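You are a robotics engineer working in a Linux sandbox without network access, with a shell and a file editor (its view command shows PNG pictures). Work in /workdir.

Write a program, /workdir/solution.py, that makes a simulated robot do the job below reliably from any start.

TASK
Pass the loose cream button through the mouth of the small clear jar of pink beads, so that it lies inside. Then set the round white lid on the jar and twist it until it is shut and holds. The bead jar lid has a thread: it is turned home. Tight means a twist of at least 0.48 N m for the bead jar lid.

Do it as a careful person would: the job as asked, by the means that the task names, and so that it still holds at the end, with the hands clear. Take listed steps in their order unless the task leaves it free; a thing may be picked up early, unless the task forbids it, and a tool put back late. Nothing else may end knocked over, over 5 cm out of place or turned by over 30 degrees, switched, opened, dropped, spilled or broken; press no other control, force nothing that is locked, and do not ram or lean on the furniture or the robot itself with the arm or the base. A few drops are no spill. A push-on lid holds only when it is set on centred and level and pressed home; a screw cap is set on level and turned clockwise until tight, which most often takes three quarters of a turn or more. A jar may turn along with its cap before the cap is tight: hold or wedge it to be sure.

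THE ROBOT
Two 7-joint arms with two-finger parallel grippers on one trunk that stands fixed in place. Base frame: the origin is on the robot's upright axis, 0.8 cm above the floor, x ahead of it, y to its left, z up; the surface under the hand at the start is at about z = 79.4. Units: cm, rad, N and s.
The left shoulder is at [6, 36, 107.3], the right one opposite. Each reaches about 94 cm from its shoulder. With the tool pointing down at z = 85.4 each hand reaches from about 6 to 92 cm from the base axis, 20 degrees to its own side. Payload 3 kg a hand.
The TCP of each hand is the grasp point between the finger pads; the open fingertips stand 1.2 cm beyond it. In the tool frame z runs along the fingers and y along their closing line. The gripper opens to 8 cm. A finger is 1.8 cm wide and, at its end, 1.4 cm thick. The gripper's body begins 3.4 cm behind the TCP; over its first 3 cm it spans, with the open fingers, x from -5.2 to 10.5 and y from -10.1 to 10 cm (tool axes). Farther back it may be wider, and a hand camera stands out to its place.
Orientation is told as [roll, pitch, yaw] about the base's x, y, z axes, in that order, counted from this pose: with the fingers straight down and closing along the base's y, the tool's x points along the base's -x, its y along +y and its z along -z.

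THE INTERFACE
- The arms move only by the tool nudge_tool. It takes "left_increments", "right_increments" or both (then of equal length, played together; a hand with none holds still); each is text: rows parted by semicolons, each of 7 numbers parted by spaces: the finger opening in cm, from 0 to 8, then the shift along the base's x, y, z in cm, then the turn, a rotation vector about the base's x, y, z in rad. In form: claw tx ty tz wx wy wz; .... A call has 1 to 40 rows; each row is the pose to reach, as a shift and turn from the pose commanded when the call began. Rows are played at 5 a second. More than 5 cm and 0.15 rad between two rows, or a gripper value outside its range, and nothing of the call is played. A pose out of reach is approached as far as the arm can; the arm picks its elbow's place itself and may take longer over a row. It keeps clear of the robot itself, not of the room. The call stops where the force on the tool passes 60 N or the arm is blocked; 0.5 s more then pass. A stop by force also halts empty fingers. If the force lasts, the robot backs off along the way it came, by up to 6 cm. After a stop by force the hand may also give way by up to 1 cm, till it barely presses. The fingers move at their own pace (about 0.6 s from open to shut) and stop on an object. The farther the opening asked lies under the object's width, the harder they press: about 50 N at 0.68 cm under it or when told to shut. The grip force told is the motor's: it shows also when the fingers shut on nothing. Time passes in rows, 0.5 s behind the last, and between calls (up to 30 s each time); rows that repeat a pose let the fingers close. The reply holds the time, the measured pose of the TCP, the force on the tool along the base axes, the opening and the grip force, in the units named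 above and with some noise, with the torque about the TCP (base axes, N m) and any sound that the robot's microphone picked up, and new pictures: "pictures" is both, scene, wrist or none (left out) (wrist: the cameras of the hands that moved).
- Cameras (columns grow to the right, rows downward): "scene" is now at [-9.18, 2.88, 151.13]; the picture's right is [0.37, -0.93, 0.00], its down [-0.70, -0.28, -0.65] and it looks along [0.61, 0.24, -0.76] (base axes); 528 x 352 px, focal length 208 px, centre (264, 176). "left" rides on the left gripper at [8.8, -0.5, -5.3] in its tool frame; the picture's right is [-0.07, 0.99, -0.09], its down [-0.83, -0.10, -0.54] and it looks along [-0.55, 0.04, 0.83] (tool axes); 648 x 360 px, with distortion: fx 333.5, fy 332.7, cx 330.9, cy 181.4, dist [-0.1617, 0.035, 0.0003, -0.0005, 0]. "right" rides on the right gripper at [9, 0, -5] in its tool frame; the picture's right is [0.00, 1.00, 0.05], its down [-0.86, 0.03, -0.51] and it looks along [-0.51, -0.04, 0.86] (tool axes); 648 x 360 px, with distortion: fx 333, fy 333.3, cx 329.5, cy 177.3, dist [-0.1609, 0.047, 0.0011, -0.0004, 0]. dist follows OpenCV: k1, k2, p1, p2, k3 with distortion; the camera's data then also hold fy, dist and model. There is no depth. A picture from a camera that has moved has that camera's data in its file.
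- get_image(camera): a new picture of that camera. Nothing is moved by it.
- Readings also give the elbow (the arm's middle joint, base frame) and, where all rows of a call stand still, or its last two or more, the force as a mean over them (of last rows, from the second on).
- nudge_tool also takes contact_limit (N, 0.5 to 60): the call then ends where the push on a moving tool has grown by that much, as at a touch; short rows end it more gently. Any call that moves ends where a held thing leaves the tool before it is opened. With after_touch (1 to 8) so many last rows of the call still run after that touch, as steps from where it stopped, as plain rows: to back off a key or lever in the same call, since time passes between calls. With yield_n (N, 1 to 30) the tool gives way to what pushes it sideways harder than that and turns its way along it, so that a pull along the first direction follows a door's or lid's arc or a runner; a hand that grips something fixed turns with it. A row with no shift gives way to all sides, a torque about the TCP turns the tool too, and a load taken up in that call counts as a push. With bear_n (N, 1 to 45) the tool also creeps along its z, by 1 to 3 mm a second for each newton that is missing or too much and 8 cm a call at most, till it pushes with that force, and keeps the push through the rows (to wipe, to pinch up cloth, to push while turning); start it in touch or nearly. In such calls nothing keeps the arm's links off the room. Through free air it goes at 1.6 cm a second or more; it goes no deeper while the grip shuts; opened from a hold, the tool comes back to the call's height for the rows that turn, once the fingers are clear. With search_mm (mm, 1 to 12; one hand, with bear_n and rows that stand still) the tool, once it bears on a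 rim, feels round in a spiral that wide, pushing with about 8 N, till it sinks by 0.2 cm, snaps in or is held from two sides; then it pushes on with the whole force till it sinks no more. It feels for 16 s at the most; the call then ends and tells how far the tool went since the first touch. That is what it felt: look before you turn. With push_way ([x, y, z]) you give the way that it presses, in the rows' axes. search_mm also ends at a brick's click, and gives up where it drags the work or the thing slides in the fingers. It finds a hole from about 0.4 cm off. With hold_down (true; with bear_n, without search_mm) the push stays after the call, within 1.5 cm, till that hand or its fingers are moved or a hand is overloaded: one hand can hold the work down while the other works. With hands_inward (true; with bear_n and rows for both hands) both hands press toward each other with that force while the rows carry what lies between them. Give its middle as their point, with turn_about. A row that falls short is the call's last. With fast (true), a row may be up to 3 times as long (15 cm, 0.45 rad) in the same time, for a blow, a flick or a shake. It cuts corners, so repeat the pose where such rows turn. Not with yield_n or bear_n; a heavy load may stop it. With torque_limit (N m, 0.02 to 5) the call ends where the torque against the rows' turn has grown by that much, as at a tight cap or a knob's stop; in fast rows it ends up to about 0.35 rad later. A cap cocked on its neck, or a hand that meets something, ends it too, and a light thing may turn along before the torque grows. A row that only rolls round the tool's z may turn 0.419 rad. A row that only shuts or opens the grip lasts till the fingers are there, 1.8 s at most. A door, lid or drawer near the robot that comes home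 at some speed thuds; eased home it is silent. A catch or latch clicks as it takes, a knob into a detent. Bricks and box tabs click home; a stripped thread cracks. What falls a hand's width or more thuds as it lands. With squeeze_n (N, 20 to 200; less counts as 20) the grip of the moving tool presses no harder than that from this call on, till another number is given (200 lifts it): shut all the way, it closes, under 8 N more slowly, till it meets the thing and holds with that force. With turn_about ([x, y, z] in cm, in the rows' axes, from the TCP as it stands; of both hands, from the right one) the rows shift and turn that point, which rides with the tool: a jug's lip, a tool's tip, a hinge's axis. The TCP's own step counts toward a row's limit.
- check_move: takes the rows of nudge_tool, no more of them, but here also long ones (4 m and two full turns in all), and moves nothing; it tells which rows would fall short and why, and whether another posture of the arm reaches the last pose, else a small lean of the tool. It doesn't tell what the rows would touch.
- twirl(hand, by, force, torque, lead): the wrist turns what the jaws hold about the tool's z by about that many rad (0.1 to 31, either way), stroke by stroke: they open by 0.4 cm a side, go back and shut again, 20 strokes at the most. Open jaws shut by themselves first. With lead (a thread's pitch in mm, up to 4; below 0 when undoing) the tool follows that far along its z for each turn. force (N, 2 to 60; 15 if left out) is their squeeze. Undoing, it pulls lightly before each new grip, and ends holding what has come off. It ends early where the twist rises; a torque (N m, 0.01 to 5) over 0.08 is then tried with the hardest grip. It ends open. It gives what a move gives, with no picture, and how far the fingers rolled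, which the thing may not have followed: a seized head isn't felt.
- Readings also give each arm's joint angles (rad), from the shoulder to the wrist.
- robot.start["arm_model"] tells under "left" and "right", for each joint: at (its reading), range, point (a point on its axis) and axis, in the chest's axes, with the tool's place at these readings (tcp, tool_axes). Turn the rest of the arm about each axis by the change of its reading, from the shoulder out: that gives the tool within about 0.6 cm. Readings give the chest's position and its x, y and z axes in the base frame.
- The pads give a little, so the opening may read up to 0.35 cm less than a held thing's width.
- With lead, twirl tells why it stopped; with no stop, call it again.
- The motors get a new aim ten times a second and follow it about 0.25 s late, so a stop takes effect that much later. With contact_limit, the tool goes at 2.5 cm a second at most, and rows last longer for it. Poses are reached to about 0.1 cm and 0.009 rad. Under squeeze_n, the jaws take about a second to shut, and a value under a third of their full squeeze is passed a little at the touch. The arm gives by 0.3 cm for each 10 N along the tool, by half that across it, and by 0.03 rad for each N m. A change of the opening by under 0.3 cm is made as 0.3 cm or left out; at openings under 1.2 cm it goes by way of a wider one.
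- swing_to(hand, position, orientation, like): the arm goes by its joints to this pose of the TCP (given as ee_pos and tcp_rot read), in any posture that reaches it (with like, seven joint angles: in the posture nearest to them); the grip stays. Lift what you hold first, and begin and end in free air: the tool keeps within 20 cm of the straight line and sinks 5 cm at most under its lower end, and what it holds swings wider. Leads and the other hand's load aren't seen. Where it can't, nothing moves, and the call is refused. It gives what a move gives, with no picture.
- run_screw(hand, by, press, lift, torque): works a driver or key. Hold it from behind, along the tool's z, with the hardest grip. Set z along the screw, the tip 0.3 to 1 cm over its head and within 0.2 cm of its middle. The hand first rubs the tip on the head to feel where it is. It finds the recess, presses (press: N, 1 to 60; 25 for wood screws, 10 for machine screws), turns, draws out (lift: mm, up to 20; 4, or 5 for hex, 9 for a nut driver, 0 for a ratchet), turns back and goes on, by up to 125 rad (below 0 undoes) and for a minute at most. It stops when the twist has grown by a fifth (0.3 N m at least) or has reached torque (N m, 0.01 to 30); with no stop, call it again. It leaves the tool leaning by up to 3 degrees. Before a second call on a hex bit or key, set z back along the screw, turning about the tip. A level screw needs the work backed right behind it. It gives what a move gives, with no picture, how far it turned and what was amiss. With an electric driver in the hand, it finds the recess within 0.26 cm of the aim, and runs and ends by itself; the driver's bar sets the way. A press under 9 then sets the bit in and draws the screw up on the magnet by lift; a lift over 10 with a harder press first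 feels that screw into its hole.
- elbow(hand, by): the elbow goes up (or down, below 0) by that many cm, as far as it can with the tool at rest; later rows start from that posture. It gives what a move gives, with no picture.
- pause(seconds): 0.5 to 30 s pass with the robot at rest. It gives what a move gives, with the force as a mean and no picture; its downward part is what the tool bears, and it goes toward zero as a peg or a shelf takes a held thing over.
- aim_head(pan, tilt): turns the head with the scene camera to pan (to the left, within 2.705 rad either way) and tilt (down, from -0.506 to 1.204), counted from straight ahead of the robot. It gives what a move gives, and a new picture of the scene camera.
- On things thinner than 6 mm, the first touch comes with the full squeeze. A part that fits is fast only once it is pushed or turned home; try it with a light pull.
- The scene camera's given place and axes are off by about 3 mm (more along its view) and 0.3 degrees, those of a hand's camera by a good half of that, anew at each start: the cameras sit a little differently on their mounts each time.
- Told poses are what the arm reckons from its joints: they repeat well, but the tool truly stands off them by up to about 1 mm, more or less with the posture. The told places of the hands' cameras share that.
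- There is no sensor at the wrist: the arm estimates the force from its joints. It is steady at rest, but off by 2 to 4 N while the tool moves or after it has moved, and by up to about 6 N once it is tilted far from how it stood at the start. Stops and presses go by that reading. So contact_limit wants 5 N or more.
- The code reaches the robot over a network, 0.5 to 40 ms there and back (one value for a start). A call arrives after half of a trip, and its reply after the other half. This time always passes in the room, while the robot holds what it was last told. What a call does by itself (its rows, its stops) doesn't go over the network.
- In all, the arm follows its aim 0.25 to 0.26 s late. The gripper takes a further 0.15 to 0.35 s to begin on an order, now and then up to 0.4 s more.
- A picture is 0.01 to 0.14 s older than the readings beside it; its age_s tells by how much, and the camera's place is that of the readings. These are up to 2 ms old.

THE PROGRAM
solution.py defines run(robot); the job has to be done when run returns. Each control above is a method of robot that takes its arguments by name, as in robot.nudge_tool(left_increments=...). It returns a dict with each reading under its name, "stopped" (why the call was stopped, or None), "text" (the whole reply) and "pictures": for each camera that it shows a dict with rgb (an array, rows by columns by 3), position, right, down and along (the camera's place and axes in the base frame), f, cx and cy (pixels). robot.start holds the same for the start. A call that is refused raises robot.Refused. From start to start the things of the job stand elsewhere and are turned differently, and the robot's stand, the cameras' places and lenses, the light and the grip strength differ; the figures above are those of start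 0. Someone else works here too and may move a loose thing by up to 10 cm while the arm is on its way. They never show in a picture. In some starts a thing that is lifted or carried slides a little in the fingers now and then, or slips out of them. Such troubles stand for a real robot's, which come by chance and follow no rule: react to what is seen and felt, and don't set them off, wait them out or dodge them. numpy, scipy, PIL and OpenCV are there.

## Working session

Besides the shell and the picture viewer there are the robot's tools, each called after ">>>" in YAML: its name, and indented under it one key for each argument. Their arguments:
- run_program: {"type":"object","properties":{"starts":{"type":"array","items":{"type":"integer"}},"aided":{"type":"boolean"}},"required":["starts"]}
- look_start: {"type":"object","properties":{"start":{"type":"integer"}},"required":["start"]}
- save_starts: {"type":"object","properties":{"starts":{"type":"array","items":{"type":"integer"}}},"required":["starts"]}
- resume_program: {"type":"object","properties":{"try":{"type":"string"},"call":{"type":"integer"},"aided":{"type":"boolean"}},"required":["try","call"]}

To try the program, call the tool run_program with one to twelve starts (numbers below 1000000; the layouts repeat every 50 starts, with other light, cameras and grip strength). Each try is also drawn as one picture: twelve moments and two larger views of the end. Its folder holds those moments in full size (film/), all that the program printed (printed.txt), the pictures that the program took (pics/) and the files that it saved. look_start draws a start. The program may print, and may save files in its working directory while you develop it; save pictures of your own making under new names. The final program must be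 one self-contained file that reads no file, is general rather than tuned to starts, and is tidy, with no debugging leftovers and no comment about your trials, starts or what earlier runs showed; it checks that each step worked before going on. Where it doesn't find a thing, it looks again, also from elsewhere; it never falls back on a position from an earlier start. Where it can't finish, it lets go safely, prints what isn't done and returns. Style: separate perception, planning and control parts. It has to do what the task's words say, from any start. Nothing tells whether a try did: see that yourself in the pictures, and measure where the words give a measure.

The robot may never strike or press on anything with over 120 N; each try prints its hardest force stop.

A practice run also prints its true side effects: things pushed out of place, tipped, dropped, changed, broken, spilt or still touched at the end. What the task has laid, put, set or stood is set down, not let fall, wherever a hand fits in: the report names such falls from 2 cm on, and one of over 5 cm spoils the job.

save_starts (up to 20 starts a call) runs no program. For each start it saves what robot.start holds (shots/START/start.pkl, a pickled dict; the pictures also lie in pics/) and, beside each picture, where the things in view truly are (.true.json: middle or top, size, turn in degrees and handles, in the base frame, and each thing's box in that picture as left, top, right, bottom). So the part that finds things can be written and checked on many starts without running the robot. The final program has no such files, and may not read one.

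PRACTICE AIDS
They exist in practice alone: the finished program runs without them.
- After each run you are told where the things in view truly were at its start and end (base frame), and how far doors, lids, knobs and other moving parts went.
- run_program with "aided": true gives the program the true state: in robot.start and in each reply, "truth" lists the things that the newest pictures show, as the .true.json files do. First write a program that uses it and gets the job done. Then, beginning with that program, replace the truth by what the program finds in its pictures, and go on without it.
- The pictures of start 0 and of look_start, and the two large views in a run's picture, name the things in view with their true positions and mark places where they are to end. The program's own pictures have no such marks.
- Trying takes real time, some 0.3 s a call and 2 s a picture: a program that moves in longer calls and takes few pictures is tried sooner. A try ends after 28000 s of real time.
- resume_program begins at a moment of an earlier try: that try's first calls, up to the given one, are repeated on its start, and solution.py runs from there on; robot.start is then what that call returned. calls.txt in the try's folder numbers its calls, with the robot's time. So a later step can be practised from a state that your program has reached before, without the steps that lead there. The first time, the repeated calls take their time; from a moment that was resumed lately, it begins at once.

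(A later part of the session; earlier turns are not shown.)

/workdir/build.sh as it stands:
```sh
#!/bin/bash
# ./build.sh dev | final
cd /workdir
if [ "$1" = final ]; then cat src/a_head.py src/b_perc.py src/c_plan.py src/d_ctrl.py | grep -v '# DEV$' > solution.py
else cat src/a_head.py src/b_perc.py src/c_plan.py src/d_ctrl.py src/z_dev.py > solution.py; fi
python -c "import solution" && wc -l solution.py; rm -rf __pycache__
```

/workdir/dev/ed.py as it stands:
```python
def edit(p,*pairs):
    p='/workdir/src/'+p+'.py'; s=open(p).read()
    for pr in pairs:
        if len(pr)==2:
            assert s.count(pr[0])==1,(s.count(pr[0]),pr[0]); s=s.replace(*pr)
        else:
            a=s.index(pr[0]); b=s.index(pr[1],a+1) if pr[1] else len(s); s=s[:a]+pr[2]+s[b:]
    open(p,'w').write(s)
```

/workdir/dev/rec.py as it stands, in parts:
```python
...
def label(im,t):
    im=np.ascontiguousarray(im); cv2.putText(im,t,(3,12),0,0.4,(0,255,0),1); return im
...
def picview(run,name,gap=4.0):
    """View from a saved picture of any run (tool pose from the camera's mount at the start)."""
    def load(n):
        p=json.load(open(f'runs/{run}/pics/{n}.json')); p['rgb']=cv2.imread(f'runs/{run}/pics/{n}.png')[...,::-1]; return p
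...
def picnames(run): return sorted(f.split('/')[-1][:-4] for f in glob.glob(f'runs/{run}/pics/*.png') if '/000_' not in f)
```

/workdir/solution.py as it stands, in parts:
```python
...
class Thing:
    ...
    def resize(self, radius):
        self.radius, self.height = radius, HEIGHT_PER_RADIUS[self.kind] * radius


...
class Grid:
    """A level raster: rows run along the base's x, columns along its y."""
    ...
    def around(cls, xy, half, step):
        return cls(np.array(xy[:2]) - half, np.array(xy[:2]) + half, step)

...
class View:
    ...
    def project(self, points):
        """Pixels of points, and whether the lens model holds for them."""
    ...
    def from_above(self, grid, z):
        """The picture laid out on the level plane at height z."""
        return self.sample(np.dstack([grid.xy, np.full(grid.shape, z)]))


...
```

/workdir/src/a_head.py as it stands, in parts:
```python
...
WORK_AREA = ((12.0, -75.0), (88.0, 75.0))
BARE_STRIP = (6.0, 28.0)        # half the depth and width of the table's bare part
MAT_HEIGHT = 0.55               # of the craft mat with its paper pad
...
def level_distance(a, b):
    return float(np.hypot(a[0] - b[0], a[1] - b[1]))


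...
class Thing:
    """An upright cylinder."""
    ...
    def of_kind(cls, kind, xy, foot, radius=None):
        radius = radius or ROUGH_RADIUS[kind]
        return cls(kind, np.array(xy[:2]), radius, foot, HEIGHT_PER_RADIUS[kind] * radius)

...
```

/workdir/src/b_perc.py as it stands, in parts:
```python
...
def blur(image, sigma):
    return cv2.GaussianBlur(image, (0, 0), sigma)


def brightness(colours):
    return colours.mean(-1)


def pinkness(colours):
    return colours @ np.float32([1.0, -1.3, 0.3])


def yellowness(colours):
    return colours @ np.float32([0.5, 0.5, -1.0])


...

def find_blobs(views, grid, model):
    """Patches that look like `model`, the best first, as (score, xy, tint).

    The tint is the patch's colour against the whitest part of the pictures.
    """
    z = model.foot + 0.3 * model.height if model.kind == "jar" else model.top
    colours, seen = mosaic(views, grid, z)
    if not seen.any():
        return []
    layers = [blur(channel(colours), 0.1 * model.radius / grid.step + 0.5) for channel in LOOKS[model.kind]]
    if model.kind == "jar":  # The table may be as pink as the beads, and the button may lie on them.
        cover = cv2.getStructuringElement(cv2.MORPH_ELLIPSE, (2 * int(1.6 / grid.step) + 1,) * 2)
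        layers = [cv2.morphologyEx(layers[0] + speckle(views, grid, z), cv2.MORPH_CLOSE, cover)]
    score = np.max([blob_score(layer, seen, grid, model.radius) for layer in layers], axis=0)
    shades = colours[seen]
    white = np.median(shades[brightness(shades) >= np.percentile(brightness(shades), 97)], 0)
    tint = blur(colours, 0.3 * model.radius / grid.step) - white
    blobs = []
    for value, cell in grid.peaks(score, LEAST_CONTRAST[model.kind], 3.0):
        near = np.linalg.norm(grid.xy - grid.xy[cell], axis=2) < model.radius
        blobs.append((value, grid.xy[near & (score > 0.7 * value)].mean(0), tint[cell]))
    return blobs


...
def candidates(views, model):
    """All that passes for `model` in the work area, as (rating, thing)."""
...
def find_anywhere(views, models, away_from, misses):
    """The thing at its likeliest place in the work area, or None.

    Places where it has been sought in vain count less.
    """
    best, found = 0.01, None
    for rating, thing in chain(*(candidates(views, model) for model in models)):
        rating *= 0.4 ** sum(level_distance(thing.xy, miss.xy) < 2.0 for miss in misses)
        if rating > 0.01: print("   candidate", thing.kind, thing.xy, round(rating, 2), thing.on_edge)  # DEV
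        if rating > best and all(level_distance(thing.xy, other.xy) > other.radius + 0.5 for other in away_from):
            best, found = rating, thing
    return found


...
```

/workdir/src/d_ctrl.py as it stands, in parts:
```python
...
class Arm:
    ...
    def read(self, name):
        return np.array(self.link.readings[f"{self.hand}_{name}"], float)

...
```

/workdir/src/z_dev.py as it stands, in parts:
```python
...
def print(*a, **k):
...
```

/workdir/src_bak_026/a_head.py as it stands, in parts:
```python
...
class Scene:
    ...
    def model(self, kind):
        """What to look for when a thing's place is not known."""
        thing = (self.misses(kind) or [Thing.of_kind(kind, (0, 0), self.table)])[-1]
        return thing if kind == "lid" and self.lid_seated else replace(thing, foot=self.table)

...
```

```bash
cd /workdir && cat > dev/t30.py <<'E'
exec(open('dev/rec.py').read())
R=pickle.load(open('dev/tints.pkl','rb'))
def top(sh,p): return sh[brightness(sh)>=np.percentile(brightness(sh),100-p*4)]
def neutral(sh,p,q):
    s=top(sh,p); return np.median(s[yellowness(s)<=np.percentile(yellowness(s),q)],0)
refs={'cur':lambda sh:np.median(top(sh,3),0),'top10':lambda sh:np.median(top(sh,10),0),'n3_50':lambda sh:neutral(sh,3,50),'n6_50':lambda sh:neutral(sh,6,50),'n6_30':lambda sh:neutral(sh,6,30),'n10_50':lambda sh:neutral(sh,10,50),'n10_30':lambda sh:neutral(sh,10,30)}
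for name,f in refs.items():
    T=[];F=[]
    for run,table,sh,out,white,J in R:
        w=f(sh)
        good=[o for o in out if o[3]>=2]
        if not good: print('none',run); continue
        t=good[0]; T.append((yellowness(t[2]-w),pinkness(t[2]-w),t[0],run))
        for o in out:
            if o is not t and o[3]>=1 and yellowness(o[2]-w)>.05 and pinkness(o[2]-w)<.08: F.append((run,round(o[0]*min(o[3],2)**2/2,2),o[1].round(0).tolist()))
    y=np.array([t[:3] for t in T],float)
    print(name,'yellow',np.sort(y[:,0])[[0,1,2,3,4,5,60,-1]],'pink',np.sort(y[:,1])[[0,60,-5,-4,-3,-2,-1]],'score',np.sort(y[:,2])[:4],'false',len(F))
    print('   ',[(t[3],round(float(t[0]),2)) for t in sorted(T)[:5]],[(t[3],round(float(t[1]),2)) for t in sorted(T,key=lambda t:-t[1])[:4]]); print('   ',F)
print('all false')
for run,table,sh,out,white,J in R:
    good=[o for o in out if o[3]>=2]
    for o in out:
        if o[3]>=1 and (not good or o is not good[0]): print(run,round(o[0],2),o[1],o[3],round(yellowness(o[2]-white),2),round(pinkness(o[2]-white),2),'| true',round(good[0][0],2))
E
python dev/t30.py
```

```text
cur yellow [0.04 0.07 0.08 0.09 0.09 0.09 0.14 0.23] pink [-0.06  0.    0.03  0.04  0.04  0.04  0.05] score [0.68 0.69 0.74 0.76] false 18
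    [('068_start423', 0.04), ('047_start38', 0.07), ('039_start233', 0.08), ('045_start271', 0.09), ('068_start410', 0.09)] [('039_start213', 0.05), ('038_start200', 0.04), ('058_start90', 0.04), ('059_start313', 0.04)]
    [('022_start13', 0.26, [79.0, -59.0]), ('023_start20', 0.32, [81.0, -72.0]), ('035_start126', 0.08, [72.0, -58.0]), ('035_start128', 0.37, [82.0, 61.0]), ('039_start209', 0.11, [22.0, -24.0]), ('039_start222', 0.49, [82.0, -56.0]), ('039_start222', 0.1, [75.0, -63.0]), ('039_start222', 0.09, [86.0, -72.0]), ('039_start227', 0.11, [80.0, -64.0]), ('039_start233', 0.65, [76.0, -43.0]), ('039_start233', 0.56, [77.0, -59.0]), ('044_start255', 0.08, [65.0, 11.0]), ('047_start41', 0.08, [78.0, -59.0]), ('057_start95', 0.08, [46.0, -72.0]), ('068_start427', 0.17, [81.0, -64.0]), ('068_start435', 0.4, [77.0, -73.0]), ('068_start446', 0.15, [86.0, -64.0]), ('068_start446', 0.15, [83.0, -58.0])]
top10 yellow [0.07 0.08 0.08 0.09 0.09 0.1  0.14 0.27] pink [-0.07  0.    0.02  0.03  0.03  0.04  0.04] score [0.68 0.69 0.74 0.76] false 22
    [('044_start255', 0.07), ('039_start233', 0.08), ('047_start38', 0.08), ('045_start271', 0.09), ('038_start203', 0.09)] [('039_start213', 0.04), ('059_start313', 0.04), ('058_start90', 0.03), ('039_start209', 0.03)]
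    [('022_start13', 0.26, [79.0, -59.0]), ('023_start20', 0.32, [81.0, -72.0]), ('023_start27', 0.12, [82.0, -48.0]), ('030_start55', 0.2, [82.0, -63.0]), ('035_start126', 0.08, [72.0, -58.0]), ('035_start128', 0.37, [82.0, 61.0]), ('039_start209', 0.11, [22.0, -24.0]), ('039_start222', 0.49, [82.0, -56.0]), ('039_start222', 0.1, [75.0, -63.0]), ('039_start222', 0.09, [86.0, -72.0]), ('039_start227', 0.11, [80.0, -64.0]), ('039_start233', 0.65, [76.0, -43.0]), ('039_start233', 0.56, [77.0, -59.0]), ('044_start255', 0.08, [65.0, 11.0]), ('046_start260', 0.12, [82.0, -34.0]), ('047_start37', 0.1, [86.0, -62.0]), ('047_start41', 0.08, [78.0, -59.0]), ('057_start95', 0.08, [46.0, -72.0]), ('068_start427', 0.17, [81.0, -64.0]), ('068_start431', 0.12, [79.0, -57.0]), ('068_start435', 0.4, [77.0, -73.0]), ('068_start446', 0.15, [83.0, -58.0])]
n3_50 yellow [0.07 0.08 0.09 0.1  0.1  0.1  0.15 0.28] pink [-0.06  0.    0.04  0.04  0.04  0.05  0.06] score [0.68 0.69 0.74 0.76] false 29
    [('068_start423', 0.07), ('047_start38', 0.08), ('039_start233', 0.09), ('059_start348', 0.1), ('045_start271', 0.1)] [('038_start200', 0.06), ('039_start219', 0.05), ('039_start213', 0.04), ('059_start313', 0.04)]
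    [('022_start13', 0.26, [79.0, -59.0]), ('023_start20', 0.32, [81.0, -72.0]), ('023_start27', 0.17, [81.0, -64.0]), ('023_start27', 0.12, [82.0, -48.0]), ('023_start7', 0.09, [84.0, -37.0]), ('028_start5', 0.18, [82.0, -63.0]), ('028_start5', 0.13, [77.0, -58.0]), ('030_start55', 0.2, [82.0, -63.0]), ('035_start126', 0.08, [72.0, -58.0]), ('035_start128', 0.37, [82.0, 61.0]), ('038_start201', 0.25, [77.0, -57.0]), ('039_start209', 0.11, [22.0, -24.0]), ('039_start222', 0.49, [82.0, -56.0]), ('039_start222', 0.1, [75.0, -63.0]), ('039_start222', 0.09, [86.0, -72.0]), ('039_start227', 0.11, [80.0, -64.0]), ('039_start233', 0.65, [76.0, -43.0]), ('039_start233', 0.56, [77.0, -59.0]), ('044_start255', 0.08, [65.0, 11.0]), ('046_start260', 0.12, [82.0, -34.0]), ('046_start279', 0.12, [86.0, -66.0]), ('047_start37', 0.1, [86.0, -62.0]), ('047_start41', 0.08, [78.0, -59.0]), ('057_start95', 0.08, [46.0, -72.0]), ('068_start427', 0.17, [81.0, -64.0]), ('068_start431', 0.12, [79.0, -57.0]), ('068_start435', 0.4, [77.0, -73.0]), ('068_start446', 0.15, [86.0, -64.0]), ('068_start446', 0.15, [83.0, -58.0])]
n6_50 yellow [0.08 0.09 0.1  0.1  0.11 0.11 0.15 0.28] pink [-0.06  0.    0.03  0.03  0.03  0.04  0.04] score [0.68 0.69 0.74 0.76] false 27
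    [('047_start38', 0.08), ('039_start233', 0.09), ('045_start271', 0.1), ('044_start255', 0.1), ('059_start348', 0.11)] [('059_start313', 0.04), ('038_start200', 0.04), ('039_start213', 0.03), ('058_start90', 0.03)]
    [('022_start13', 0.26, [79.0, -59.0]), ('023_start20', 0.32, [81.0, -72.0]), ('023_start27', 0.17, [81.0, -64.0]), ('023_start27', 0.12, [82.0, -48.0]), ('028_start5', 0.18, [82.0, -63.0]), ('028_start5', 0.13, [77.0, -58.0]), ('030_start55', 0.2, [82.0, -63.0]), ('035_start126', 0.08, [72.0, -58.0]), ('035_start128', 0.37, [82.0, 61.0]), ('039_start209', 0.11, [22.0, -24.0]), ('039_start222', 0.49, [82.0, -56.0]), ('039_start222', 0.1, [75.0, -63.0]), ('039_start222', 0.09, [86.0, -72.0]), ('039_start227', 0.11, [80.0, -64.0]), ('039_start233', 0.65, [76.0, -43.0]), ('039_start233', 0.56, [77.0, -59.0]), ('044_start255', 0.08, [65.0, 11.0]), ('046_start260', 0.12, [82.0, -34.0]), ('046_start279', 0.12, [86.0, -66.0]), ('047_start37', 0.1, [86.0, -62.0]), ('047_start41', 0.08, [78.0, -59.0]), ('057_start95', 0.08, [46.0, -72.0]), ('068_start427', 0.17, [81.0, -64.0]), ('068_start431', 0.12, [79.0, -57.0]), ('068_start435', 0.4, [77.0, -73.0]), ('068_start446', 0.15, [86.0, -64.0]), ('068_start446', 0.15, [83.0, -58.0])]
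n6_30 yellow [0.09 0.09 0.1  0.11 0.12 0.12 0.15 0.28] pink [-0.06  0.01  0.03  0.04  0.04  0.04  0.06] score [0.68 0.69 0.74 0.76] false 30
    [('039_start233', 0.09), ('047_start38', 0.09), ('045_start271', 0.1), ('059_start348', 0.11), ('044_start255', 0.12)] [('038_start200', 0.06), ('059_start313', 0.04), ('023_start14', 0.04), ('039_start213', 0.04)]
    [('022_start13', 0.26, [79.0, -59.0]), ('023_start20', 0.32, [81.0, -72.0]), ('023_start27', 0.17, [81.0, -64.0]), ('023_start27', 0.12, [82.0, -48.0]), ('023_start7', 0.09, [84.0, -37.0]), ('028_start5', 0.18, [82.0, -63.0]), ('028_start5', 0.13, [77.0, -58.0]), ('030_start55', 0.2, [82.0, -63.0]), ('035_start126', 0.08, [72.0, -58.0]), ('035_start128', 0.37, [82.0, 61.0]), ('038_start201', 0.25, [77.0, -57.0]), ('039_start209', 0.11, [22.0, -24.0]), ('039_start222', 0.49, [82.0, -56.0]), ('039_start222', 0.1, [75.0, -63.0]), ('039_start222', 0.09, [86.0, -72.0]), ('039_start227', 0.11, [80.0, -64.0]), ('039_start233', 0.65, [76.0, -43.0]), ('039_start233', 0.56, [77.0, -59.0]), ('044_start255', 0.08, [65.0, 11.0]), ('046_start260', 0.12, [82.0, -34.0]), ('046_start265', 0.32, [85.0, -50.0]), ('046_start279', 0.12, [86.0, -66.0]), ('047_start37', 0.1, [86.0, -62.0]), ('047_start41', 0.08, [78.0, -59.0]), ('057_start95', 0.08, [46.0, -72.0]), ('068_start427', 0.17, [81.0, -64.0]), ('068_start431', 0.12, [79.0, -57.0]), ('068_start435', 0.4, [77.0, -73.0]), ('068_start446', 0.15, [86.0, -64.0]), ('068_start446', 0.15, [83.0, -58.0])]
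n10_50 yellow [0.09 0.09 0.1  0.11 0.12 0.13 0.15 0.28] pink [-0.06  0.01  0.03  0.03  0.04  0.04  0.04] score [0.68 0.69 0.74 0.76] false 29
    [('039_start233', 0.09), ('044_start255', 0.09), ('045_start271', 0.1), ('059_start348', 0.11), ('038_start203', 0.12)] [('059_start313', 0.04), ('028_start11', 0.04), ('039_start213', 0.04), ('038_start200', 0.03)]
    [('022_start13', 0.26, [79.0, -59.0]), ('023_start103', 0.24, [66.0, -70.0]), ('023_start20', 0.32, [81.0, -72.0]), ('023_start25', 0.14, [84.0, -74.0]), ('023_start27', 0.17, [81.0, -64.0]), ('023_start27', 0.12, [82.0, -48.0]), ('028_start5', 0.18, [82.0, -63.0]), ('028_start5', 0.13, [77.0, -58.0]), ('030_start55', 0.2, [82.0, -63.0]), ('031_start115', 0.73, [85.0, -56.0]), ('035_start126', 0.08, [72.0, -58.0]), ('035_start128', 0.37, [82.0, 61.0]), ('039_start209', 0.11, [22.0, -24.0]), ('039_start222', 0.49, [82.0, -56.0]), ('039_start222', 0.1, [75.0, -63.0]), ('039_start222', 0.09, [86.0, -72.0]), ('039_start227', 0.11, [80.0, -64.0]), ('039_start233', 0.65, [76.0, -43.0]), ('039_start233', 0.56, [77.0, -59.0]), ('044_start255', 0.08, [65.0, 11.0]), ('046_start260', 0.12, [82.0, -34.0]), ('047_start37', 0.1, [86.0, -62.0]), ('047_start41', 0.08, [78.0, -59.0]), ('057_start95', 0.08, [46.0, -72.0]), ('068_start427', 0.17, [81.0, -64.0]), ('068_start431', 0.12, [79.0, -57.0]), ('068_start435', 0.4, [77.0, -73.0]), ('068_start446', 0.15, [86.0, -64.0]), ('068_start446', 0.15, [83.0, -58.0])]
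n10_30 yellow [0.09 0.1  0.11 0.11 0.12 0.13 0.15 0.29] pink [-0.05  0.01  0.04  0.04  0.04  0.04  0.06] score [0.68 0.69 0.74 0.76] false 32
    [('039_start233', 0.09), ('045_start271', 0.1), ('059_start348', 0.11), ('044_start255', 0.11), ('038_start203', 0.12)] [('028_start11', 0.06), ('068_start435', 0.04), ('059_start313', 0.04), ('038_start200', 0.04)]
    [('022_start13', 0.26, [79.0, -59.0]), ('023_start20', 0.32, [81.0, -72.0]), ('023_start25', 0.14, [84.0, -74.0]), ('023_start27', 0.17, [81.0, -64.0]), ('023_start27', 0.12, [82.0, -48.0]), ('028_start5', 0.18, [82.0, -63.0]), ('028_start5', 0.13, [77.0, -58.0]), ('030_start55', 0.2, [82.0, -63.0]), ('031_start115', 0.73, [85.0, -56.0]), ('035_start126', 0.08, [72.0, -58.0]), ('035_start128', 0.37, [82.0, 61.0]), ('038_start201', 0.25, [77.0, -57.0]), ('039_start209', 0.11, [22.0, -24.0]), ('039_start222', 0.49, [82.0, -56.0]), ('039_start222', 0.1, [75.0, -63.0]), ('039_start222', 0.09, [86.0, -72.0]), ('039_start227', 0.11, [80.0, -64.0]), ('039_start233', 0.65, [76.0, -43.0]), ('039_start233', 0.56, [77.0, -59.0]), ('044_start255', 0.08, [65.0, 11.0]), ('046_start260', 0.12, [82.0, -34.0]), ('046_start265', 0.32, [85.0, -50.0]), ('046_start279', 0.12, [86.0, -66.0]), ('047_start37', 0.1, [86.0, -62.0]), ('047_start41', 0.08, [78.0, -59.0]), ('057_start95', 0.08, [46.0, -72.0]), ('059_start309', 0.13, [85.0, 58.0]), ('068_start427', 0.17, [81.0, -64.0]), ('068_start431', 0.12, [79.0, -57.0]), ('068_start435', 0.4, [77.0, -73.0]), ('068_start446', 0.15, [86.0, -64.0]), ('068_start446', 0.15, [83.0, -58.0])]
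all false
021_start3 0.49 [ 66.32 -70.59] 1 0.02 -0.0 | true 0.89
021_start3 0.26 [ 71.8  -68.88] 1 -0.06 -0.03 | true 0.89
021_start3 0.23 [ 77.18 -53.26] 1 0.18 0.38 | true 0.89
022_start1 0.48 [ 77.65 -57.78] 1 0.02 0.0 | true 0.91
022_start1 0.43 [ 66.93 -61.47] 1 0.09 0.21 | true 0.91
022_start1 0.32 [ 69.52 -72.44] 2 -0.05 -0.02 | true 0.91
022_start1 0.22 [ 79.01 -69.78] 1 0.29 0.14 | true 0.91
022_start13 0.52 [ 78.65 -58.6 ] 1 0.06 0.06 | true 1.1
023_start103 0.49 [ 66.24 -69.94] 1 0.04 0.01 | true 0.85
023_start103 0.3 [ 76.92 -52.85] 1 0.25 0.43 | true 0.85
023_start20 0.28 [ 84.04 -49.92] 1 0.06 0.13 | true 0.85
023_start20 0.16 [ 80.97 -72.37] 2 0.27 -0.53 | true 0.85
023_start25 0.28 [ 84.  -73.6] 1 0.04 0.02 | true 0.96
023_start25 0.26 [ 78.2 -73.2] 2 0.32 0.13 | true 0.96
023_start27 0.34 [ 80.63 -64.06] 1 0.05 -0.01 | true 1.04
023_start27 0.24 [ 82.46 -48.4 ] 1 0.05 -0.01 | true 1.04
023_start7 0.17 [ 83.55 -37.4 ] 1 0.04 -0.02 | true 0.84
028_start11 0.28 [ 82.33 -52.13] 2 0.0 0.08 | true 0.95
026_start12 0.32 [ 80.89 -52.94] 1 0.08 0.12 | true 0.79
028_start5 0.48 [ 60.96 -67.66] 1 0.06 0.09 | true 0.89
028_start5 0.35 [ 81.94 -62.95] 1 0.04 0.0 | true 0.89
028_start5 0.27 [ 76.83 -58.34] 1 0.03 -0.0 | true 0.89
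028_start50 0.18 [ 83.7 -73. ] 1 -0.14 -0.06 | true 1.07
028_start8 0.45 [ 78.51 -59.8 ] 1 0.09 0.11 | true 0.96
026_start9 0.3 [ 79.7 -64.7] 1 -0.09 -0.03 | true 0.84
026_start9 0.18 [84.58 57.56] 1 0.03 0.0 | true 0.84
030_start55 0.58 [ 81.64 -71.35] 1 -0.01 0.01 | true 1.15
030_start55 0.39 [ 81.68 -63.06] 1 0.03 0.0 | true 1.15
029_start61 0.36 [ 82.75 -52.65] 2 0.11 0.13 | true 0.99
031_start110 0.47 [ 68.49 -63.73] 1 0.06 0.14 | true 0.8
031_start110 0.17 [ 85.2  -71.13] 1 0.25 0.13 | true 0.8
031_start115 0.41 [ 75.7 -73.1] 1 -0.1 -0.02 | true 0.97
031_start115 0.36 [ 84.88 -56.01] 2 0.01 0.02 | true 0.97
031_start116 0.45 [ 76.6 -68.3] 1 -0.08 -0.01 | true 0.93
031_start116 0.28 [ 76.93 -56.67] 1 0.13 0.17 | true 0.93
031_start116 0.19 [ 86.04 -56.88] 1 -0.07 0.08 | true 0.93
035_start123 0.29 [ 80.51 -53.77] 1 0.06 0.13 | true 0.8
035_start123 0.2 [ 85.56 -66.16] 2 -0.11 -0.02 | true 0.8
031_start124 0.2 [ 85.87 -63.15] 1 -0.11 -0.02 | true 0.94
035_start126 0.32 [ 81.02 -54.6 ] 2 0.11 0.13 | true 0.86
035_start126 0.31 [ 76.85 -67.85] 1 -0.06 -0.02 | true 0.86
035_start126 0.17 [ 72.02 -57.96] 1 0.06 0.05 | true 0.86
035_start128 0.19 [81.9  61.13] 2 0.06 -0.0 | true 0.9
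035_start128 0.16 [84.7  46.37] 1 0.01 -0.02 | true 0.9
035_start132 0.28 [ 85.33 -48.64] 1 0.02 -0.0 | true 0.77
035_start132 0.24 [ 76.72 -64.28] 1 -0.11 -0.03 | true 0.77
035_start134 0.46 [ 61.5 -70.5] 1 0.08 0.21 | true 1.02
035_start134 0.37 [ 82.6  -72.65] 2 -0.02 0.03 | true 1.02
037_start135 0.38 [ 77.29 -52.26] 2 0.06 0.14 | true 1.04
037_start135 0.32 [ 82.44 -62.24] 1 -0.05 -0.0 | true 1.04
037_start135 0.18 [ 73.68 -53.42] 2 0.34 0.93 | true 1.04
037_start135 0.17 [ 47.15 -72.28] 1 0.12 0.12 | true 1.04
037_start162 0.37 [ 80.68 -53.16] 1 0.12 0.14 | true 0.89
037_start162 0.26 [ 85.72 -63.52] 1 -0.02 -0.01 | true 0.89
038_start201 0.49 [ 77.36 -57.19] 1 0.05 0.0 | true 0.98
038_start201 0.36 [ 78.7 -69.6] 2 0.4 0.11 | true 0.98
038_start201 0.3 [ 69.15 -72.2 ] 1 -0.03 -0.01 | true 0.98
038_start203 0.42 [ 66.21 -69.66] 1 0.03 0.01 | true 0.88
038_start203 0.24 [ 77.28 -53.28] 2 0.2 0.39 | true 0.88
039_start209 0.33 [ 81.63 -64.8 ] 2 -0.04 -0.0 | true 0.94
039_start209 0.33 [ 78.95 -54.05] 2 0.11 0.16 | true 0.94
039_start209 0.22 [ 21.52 -23.82] 1 0.14 0.07 | true 0.94
039_start209 0.18 [ 76.41 -46.18] 1 0.33 0.63 | true 0.94
039_start219 0.41 [ 74.5 -67.4] 1 0.1 0.11 | true 0.99
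039_start220 0.29 [ 84.12 -51.04] 3 0.06 0.14 | true 0.92
039_start220 0.28 [ 84.55 -63.05] 2 -0.05 -0.01 | true 0.92
039_start222 0.24 [ 82.44 -55.68] 2 0.06 -0.0 | true 0.77
039_start222 0.23 [ 86.12 -65.24] 1 -0.04 0.07 | true 0.77
039_start222 0.2 [ 75.4 -62.7] 1 0.06 0.05 | true 0.77
039_start222 0.18 [ 85.78 -71.96] 1 0.06 0.02 | true 0.77
039_start225 0.31 [ 78.17 -73.21] 2 0.35 0.11 | true 0.87
039_start227 0.23 [ 80.4 -64.1] 1 0.07 0.0 | true 1.13
039_start233 0.42 [ 63.17 -71.11] 1 0.09 0.19 | true 0.81
039_start233 0.34 [ 80.15 -66.15] 2 0.03 0.01 | true 0.81
039_start233 0.32 [ 75.74 -42.69] 2 0.06 -0.0 | true 0.81
039_start233 0.28 [ 76.7 -59.1] 2 0.06 0.0 | true 0.81
044_start255 0.54 [ 81.45 -71.14] 1 -0.02 -0.02 | true 0.88
044_start255 0.41 [ 60.87 -68.13] 1 0.02 0.08 | true 0.88
044_start255 0.33 [ 81.38 -63.84] 2 0.0 -0.02 | true 0.88
044_start255 0.32 [ 76.46 -58.8 ] 1 -0.02 -0.04 | true 0.88
044_start255 0.17 [64.88 10.79] 1 0.33 -0.06 | true 0.88
045_start258 0.34 [ 82.   -73.23] 1 -0.04 -0.04 | true 0.89
044_start262 0.39 [ 80.9 -53.2] 2 0.08 0.12 | true 0.99
044_start262 0.29 [ 83.27 -64.17] 2 -0.06 -0.01 | true 0.99
045_start264 0.32 [ 82.16 -57.52] 1 0.09 0.1 | true 0.98
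045_start273 0.31 [ 80.34 -54.09] 2 0.06 0.16 | true 1.08
046_start260 0.47 [ 65.8  -64.63] 1 0.09 0.15 | true 0.84
046_start260 0.24 [ 82.1 -33.9] 1 0.05 -0.03 | true 0.84
046_start261 0.25 [ 85.  -66.5] 1 -0.03 -0.0 | true 1.12
046_start265 0.41 [ 73.63 -61.23] 3 0.08 0.1 | true 0.99
046_start265 0.38 [ 84.78 -56.22] 1 0.02 -0.0 | true 0.99
046_start265 0.17 [ 69.32 -53.52] 1 0.31 0.6 | true 0.99
046_start265 0.16 [ 84.9 -50. ] 2 0.03 -0.03 | true 0.99
046_start266 0.38 [ 76.94 -57.14] 1 0.09 0.21 | true 0.92
046_start266 0.3 [ 76.6  -68.85] 1 -0.07 -0.01 | true 0.92
046_start274 0.23 [ 85.6 -63.6] 1 -0.08 -0.02 | true 1.08
046_start276 0.39 [ 78.8  -67.96] 1 -0.04 -0.0 | true 1.07
046_start276 0.36 [ 80.93 -54.83] 1 0.08 0.14 | true 1.07
046_start278 0.41 [ 75.51 -61.93] 3 0.04 0.08 | true 0.89
046_start278 0.18 [ 82. -34.] 3 0.03 -0.03 | true 0.89
046_start279 0.24 [ 86.3 -66. ] 1 0.04 -0.04 | true 1.13
046_start281 0.37 [ 66.27 -68.77] 1 0.11 0.21 | true 0.9
046_start282 0.4 [ 70.25 -55.87] 1 0.04 0.12 | true 0.99
046_start282 0.34 [ 78.9 -64.5] 1 -0.06 -0.02 | true 0.99
046_start284 0.17 [ 82.1 -43. ] 1 0.01 -0.01 | true 1.07
046_start285 0.24 [ 82.7 -62.5] 1 -0.05 -0.02 | true 0.8
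047_start36 0.3 [ 73.3 -60.2] 2 0.1 0.12 | true 0.83
047_start37 0.21 [ 86.4  -62.49] 1 0.04 -0.01 | true 0.9
047_start39 0.33 [ 74.87 -59.12] 1 0.05 0.12 | true 0.89
047_start41 0.47 [ 67.83 -72.33] 1 0.1 0.13 | true 0.76
047_start41 0.22 [ 83.05 -71.2 ] 1 -0.02 0.05 | true 0.76
047_start41 0.15 [ 78.04 -59.32] 1 0.07 -0.01 | true 0.76
047_start42 0.43 [ 77.92 -69.55] 2 0.03 0.01 | true 0.85
047_start43 0.38 [ 73.4  -72.53] 2 -0.05 -0.0 | true 0.98
047_start43 0.35 [ 70.69 -61.43] 2 0.11 0.17 | true 0.98
047_start43 0.27 [ 83.71 -68.96] 1 0.38 0.1 | true 0.98
047_start43 0.23 [ 81.92 -35.56] 2 0.02 -0.02 | true 0.98
047_start44 0.33 [ 70.12 -60.4 ] 1 0.11 0.24 | true 0.85
047_start44 0.23 [ 85.09 -67.63] 1 0.31 0.18 | true 0.85
048_start47 0.33 [ 83.66 -52.03] 1 0.07 0.11 | true 1.0
048_start47 0.31 [ 84.09 -63.31] 1 -0.01 0.0 | true 1.0
048_start48 0.46 [ 81.95 -73.  ] 1 -0.0 0.01 | true 0.9
057_start148 0.33 [ 76.7 -61.8] 2 0.08 0.1 | true 0.79
057_start148 0.3 [ 82.2 -73.1] 1 -0.06 -0.02 | true 0.79
057_start95 0.41 [ 85.44 -53.32] 1 0.1 0.15 | true 0.9
057_start95 0.16 [ 46.02 -71.55] 1 0.17 0.02 | true 0.9
067_start96 0.46 [ 72.2  -70.75] 2 0.07 0.14 | true 1.12
057_start97 0.35 [ 83.23 -52.2 ] 2 0.1 0.13 | true 0.87
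057_start97 0.33 [ 83.73 -63.37] 2 -0.04 0.0 | true 0.87
057_start97 0.19 [ 79.1  -50.43] 1 0.48 1.02 | true 0.87
057_start98 0.38 [ 73.82 -62.1 ] 1 0.08 0.25 | true 0.97
057_start98 0.31 [ 82.05 -73.2 ] 2 -0.08 -0.02 | true 0.97
058_start247 0.32 [ 84.27 -63.37] 1 -0.03 -0.01 | true 1.08
059_start309 0.32 [ 79.67 -53.87] 2 0.05 0.15 | true 0.99
059_start309 0.26 [84.72 57.52] 1 0.01 -0.02 | true 0.99
059_start309 0.24 [ 82.32 -65.15] 1 -0.07 -0.03 | true 0.99
059_start313 0.49 [ 80.58 -71.93] 2 -0.07 -0.01 | true 0.9
059_start317 0.44 [ 72.42 -63.4 ] 2 0.07 0.21 | true 0.76
059_start321 0.39 [ 82.9 -73.1] 1 -0.01 -0.01 | true 0.78
059_start325 0.3 [ 76.75 -60.46] 1 0.02 0.01 | true 0.82
059_start329 0.26 [78.88 64.32] 1 -0.03 0.01 | true 0.99
059_start347 0.37 [ 83.8  -52.37] 1 0.09 0.14 | true 1.04
059_start347 0.3 [ 84.31 -63.63] 1 -0.04 -0.02 | true 1.04
059_start348 0.43 [ 76.44 -61.74] 2 0.06 0.09 | true 0.74
059_start348 0.38 [ 81.78 -73.  ] 2 -0.04 0.01 | true 0.74
066_start196 0.32 [ 85.87 -64.19] 1 0.03 0.01 | true 1.01
066_start297 0.39 [ 84.06 -63.74] 1 -0.07 -0.0 | true 1.05
066_start297 0.17 [ 81.61 -44.36] 1 0.28 0.58 | true 1.05
068_start406 0.45 [ 78.98 -66.25] 1 0.1 0.11 | true 0.93
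068_start406 0.15 [ 79.16 -56.28] 1 0.29 0.5 | true 0.93
068_start410 0.49 [ 66.17 -65.06] 1 -0.0 0.13 | true 0.95
068_start414 0.21 [ 81.87 -57.87] 1 0.1 0.13 | true 0.97
068_start414 0.18 [ 77.97 -57.77] 2 0.43 0.88 | true 0.97
068_start418 0.44 [ 67.25 -57.3 ] 1 0.1 0.23 | true 0.93
068_start418 0.2 [ 73.16 -53.42] 1 0.07 0.09 | true 0.93
068_start418 0.18 [ 66.8  -53.26] 1 0.2 0.71 | true 0.93
068_start423 0.34 [ 80.4 -53.9] 2 -0.01 0.16 | true 0.96
068_start427 0.34 [ 80.63 -63.97] 1 0.05 -0.03 | true 1.13
068_start431 0.42 [ 84.44 -69.16] 1 -0.0 0.02 | true 0.82
068_start431 0.24 [ 79.2 -57. ] 1 0.04 -0.01 | true 0.82
068_start435 0.36 [ 77.26 -51.83] 1 -0.05 0.06 | true 0.77
068_start435 0.2 [ 76.89 -72.75] 2 0.21 -0.68 | true 0.77
068_start446 0.31 [ 85.92 -64.01] 1 0.05 0.0 | true 1.1
068_start446 0.29 [ 82.86 -58.2 ] 1 0.06 -0.02 | true 1.1
068_start447 0.27 [ 83.5 -51.8] 1 0.08 0.12 | true 0.99
068_start447 0.27 [ 84.  -62.7] 1 -0.04 -0.01 | true 0.99
```

```bash
cd /workdir && python - <<'E'
exec(open('/workdir/dev/ed.py').read())
edit('b_perc',
('''def find_blobs(views, grid, model):''','''def white_of(shades):
    """The colour that stands for white: of the lightest shades, the less yellow ones."""
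    light = shades[brightness(shades) >= np.percentile(brightness(shades), 90)]
    return np.median(light[yellowness(light) <= np.median(yellowness(light))], 0)


def find_blobs(views, grid, model):'''),
('''    shades = colours[seen]
    white = np.median(shades[brightness(shades) >= np.percentile(brightness(shades), 97)], 0)
    tint = blur(colours, 0.3 * model.radius / grid.step) - white
''','''    tint = blur(colours, 0.3 * model.radius / grid.step) - white_of(colours[seen])
'''),
('''    Places where it has been sought in vain count less.''','''    Places where it has been sought in vain count less, and so do those at the end of the arms' reach.'''),
('''        if rating > 0.01: print("   candidate"''','''        rating /= 1 + (max(np.linalg.norm(thing.xy) - EASY_REACH, 0.0) / 8.0) ** 2
        if rating > 0.01: print("   candidate"'''))
edit('a_head',('''BARE_STRIP = ''','''EASY_REACH = 78.0               # from the robot's axis
BARE_STRIP = '''))
E
grep -n "EASY_REACH" src/*.py
cat > dev/t31.py <<'E'
exec(open('dev/rec.py').read())
from multiprocessing import Pool
cv2.setNumThreads(1)
def job(a):
    run,table=a; vs=[picview(run,k,8.0) for k in picnames(run)[:8]]; out={}
    for kind in ('jar','lid','button'):
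        C=[(r/(1+(max(np.linalg.norm(t.xy)-EASY_REACH,0)/8)**2),t.xy,t.on_edge) for r,t in candidates(vs,Thing.of_kind(kind,(0,0),table))]
        C.sort(key=lambda c:-c[0]); second=next((c for c in C if level_distance(c[1],C[0][1])>2),(0,np.zeros(2),False))
        out[kind]=(C[0],second)
    return run,out
R=pickle.load(open('dev/tints.pkl','rb'))
with Pool(2) as p: O=p.map(job,[(r[0],r[1]) for r in R])
pickle.dump(O,open('dev/t31.pkl','wb'))
for kind in ('jar','lid','button'):
    S=sorted(O,key=lambda o:-o[1][kind][1][0]/max(o[1][kind][0][0],1e-6))
    print(kind,'least best',np.sort([o[1][kind][0][0] for o in O])[:4],'max reach',max(np.linalg.norm(o[1][kind][0][1]) for o in O).round(1))
    for run,o in S[:4]: print('  ',run,[(round(float(c[0]),2),c[1],c[2]) for c in o[kind]])
# agreement of places within a layout
L={}
for run,o in O: L.setdefault(int(run.split('start')[1])%50,[]).append((run,o))
for l,x in L.items():
    for kind in ('jar','lid','button'):
        P=np.array([o[kind][0][1] for _,o in x])
        if np.ptp(P,axis=0).max()>3: print('spread',l,kind,[(r,o[kind][0][1]) for r,o in x])
E
time python dev/t31.py
```

```text
src/a_head.py:30:EASY_REACH = 78.0               # from the robot's axis
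src/b_perc.py:235:        rating /= 1 + (max(np.linalg.norm(thing.xy) - EASY_REACH, 0.0) / 8.0) ** 2
jar least best [0.08 0.16 0.17 0.18] max reach 69.9
   044_start255 [(0.22, array([ 46.75, -10.26]), False), (0.04, array([ 54.65, -59.25]), False)]
   068_start406 [(0.26, array([51.67,  0.09]), False), (0.03, array([ 21.05, -17.72]), False)]
   028_start5 [(0.23, array([ 46.65, -10.27]), False), (0.02, array([ 55.04, -59.  ]), False)]
   046_start276 [(0.3, array([52.42, 14.28]), False), (0.02, array([ 73.55, -47.81]), False)]
lid least best [1.76 1.8  1.8  1.81] max reach 68.9
   029_start61 [(2.09, array([ 65.3, -11.3]), False), (0.5, array([53.  ,  5.96]), True)]
   057_start147 [(2.05, array([ 56.16, -10.11]), False), (0.17, array([61.79, 25.91]), False)]
   046_start261 [(2.48, array([ 65.42, -11.78]), False), (0.21, array([52.94,  6.65]), False)]
   047_start43 [(2.17, array([ 56.29, -18.29]), False), (0.18, array([55.41,  2.82]), False)]
button least best [1.37 1.38 1.47 1.52] max reach 71.3
   028_start50 [(2.13, array([60.2, 32.1]), False), (0.46, array([68.31, 42.08]), True)]
   039_start233 [(1.62, array([39.6, 11.2]), False), (0.29, array([ 75.74, -42.69]), False)]
   039_start209 [(1.89, array([59.4 , 35.07]), False), (0.11, array([ 21.52, -23.82]), False)]
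   044_start255 [(1.77, array([54.16, -5.5 ]), False), (0.08, array([64.88, 10.79]), False)]
real	5m52.331s
user	10m18.043s
sys	1m7.242s
```

```bash
cd /workdir && ./build.sh final && python -m py_compile solution.py && awk 'length>120' solution.py | wc -l; grep -n -i "DEV\b\|dev_\|truth\|open(" solution.py; wc -l solution.py; python -m pyflakes solution.py 2>&1 | head; diff solution.py solution_final_068.bak; cp solution.py solution_final_069.bak; cp -r src src_bak_069
cat > dev/t14.py <<'E'
exec(open('dev/rec.py').read())
rn,J=sys.argv[1],eval(sys.argv[2])
tiles=[]
for s,c in J.items():
    run=f'{rn}_start{s}'; c=np.array(c); vs=[(k,picview(run,k)) for k in picnames(run)]
    def crop(k,v,half):
        px,_=v.project(c+(0,0,.6)); h=int(half*333/np.linalg.norm(v.eye-c))
        im=cv2.getRectSubPix(cv2.imread(f'runs/{run}/pics/{k}.png'),(2*h,2*h),tuple(map(float,px)))
        return label(cv2.resize((255*(im/255.)**0.7).astype(np.uint8),(240,240),interpolation=cv2.INTER_CUBIC),f'{s} {k}')
    def is_open(v): return brightness(v.from_above(Grid.around(c,1.3,0.05),c[2])[0]).std()>0.1
    above=[(k,v) for k,v in vs if level_distance(v.eye,c)<1.5 and v.eye[2]-c[2]<25 and is_open(v)]
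    tiles.append(np.vstack([crop(*(above or vs)[-1],4),crop(*vs[-1],5.5)]))
n=min(len(tiles),6)
while len(tiles)%n: tiles.append(0*tiles[0])
cv2.imwrite(f'view/check_{rn}.png',np.vstack([np.hstack(tiles[i:i+n]) for i in range(0,len(tiles),n)]))
E
python dev/t14.py 068 "{410:(38.5,-3.5,82.7),418:(48.3,16.9,74.7)}"
```

```text
1577 solution.py
0
1019:    def ease_open(self):
1028:        self.ease_open()
1033:            self.ease_open()
1520:            twister.ease_open()
1577 solution.py
python3.13: No module named pyflakes
30d29
< EASY_REACH = 78.0               # from the robot's axis
350,355d348
< def white_of(shades):
<     """The colour that stands for white: of the lightest shades, the less yellow ones."""
<     light = shades[brightness(shades) >= np.percentile(brightness(shades), 90)]
<     return np.median(light[yellowness(light) <= np.median(yellowness(light))], 0)
< 
< 
370c363,365
<     tint = blur(colours, 0.3 * model.radius / grid.step) - white_of(colours[seen])
---
>     shades = colours[seen]
>     white = np.median(shades[brightness(shades) >= np.percentile(brightness(shades), 97)], 0)
>     tint = blur(colours, 0.3 * model.radius / grid.step) - white
421c416
<     Places where it has been sought in vain count less, and so do those at the end of the arms' reach.
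---
>     Places where it has been sought in vain count less.
426d420
<         rating /= 1 + (max(np.linalg.norm(thing.xy) - EASY_REACH, 0.0) / 8.0) ** 2
```

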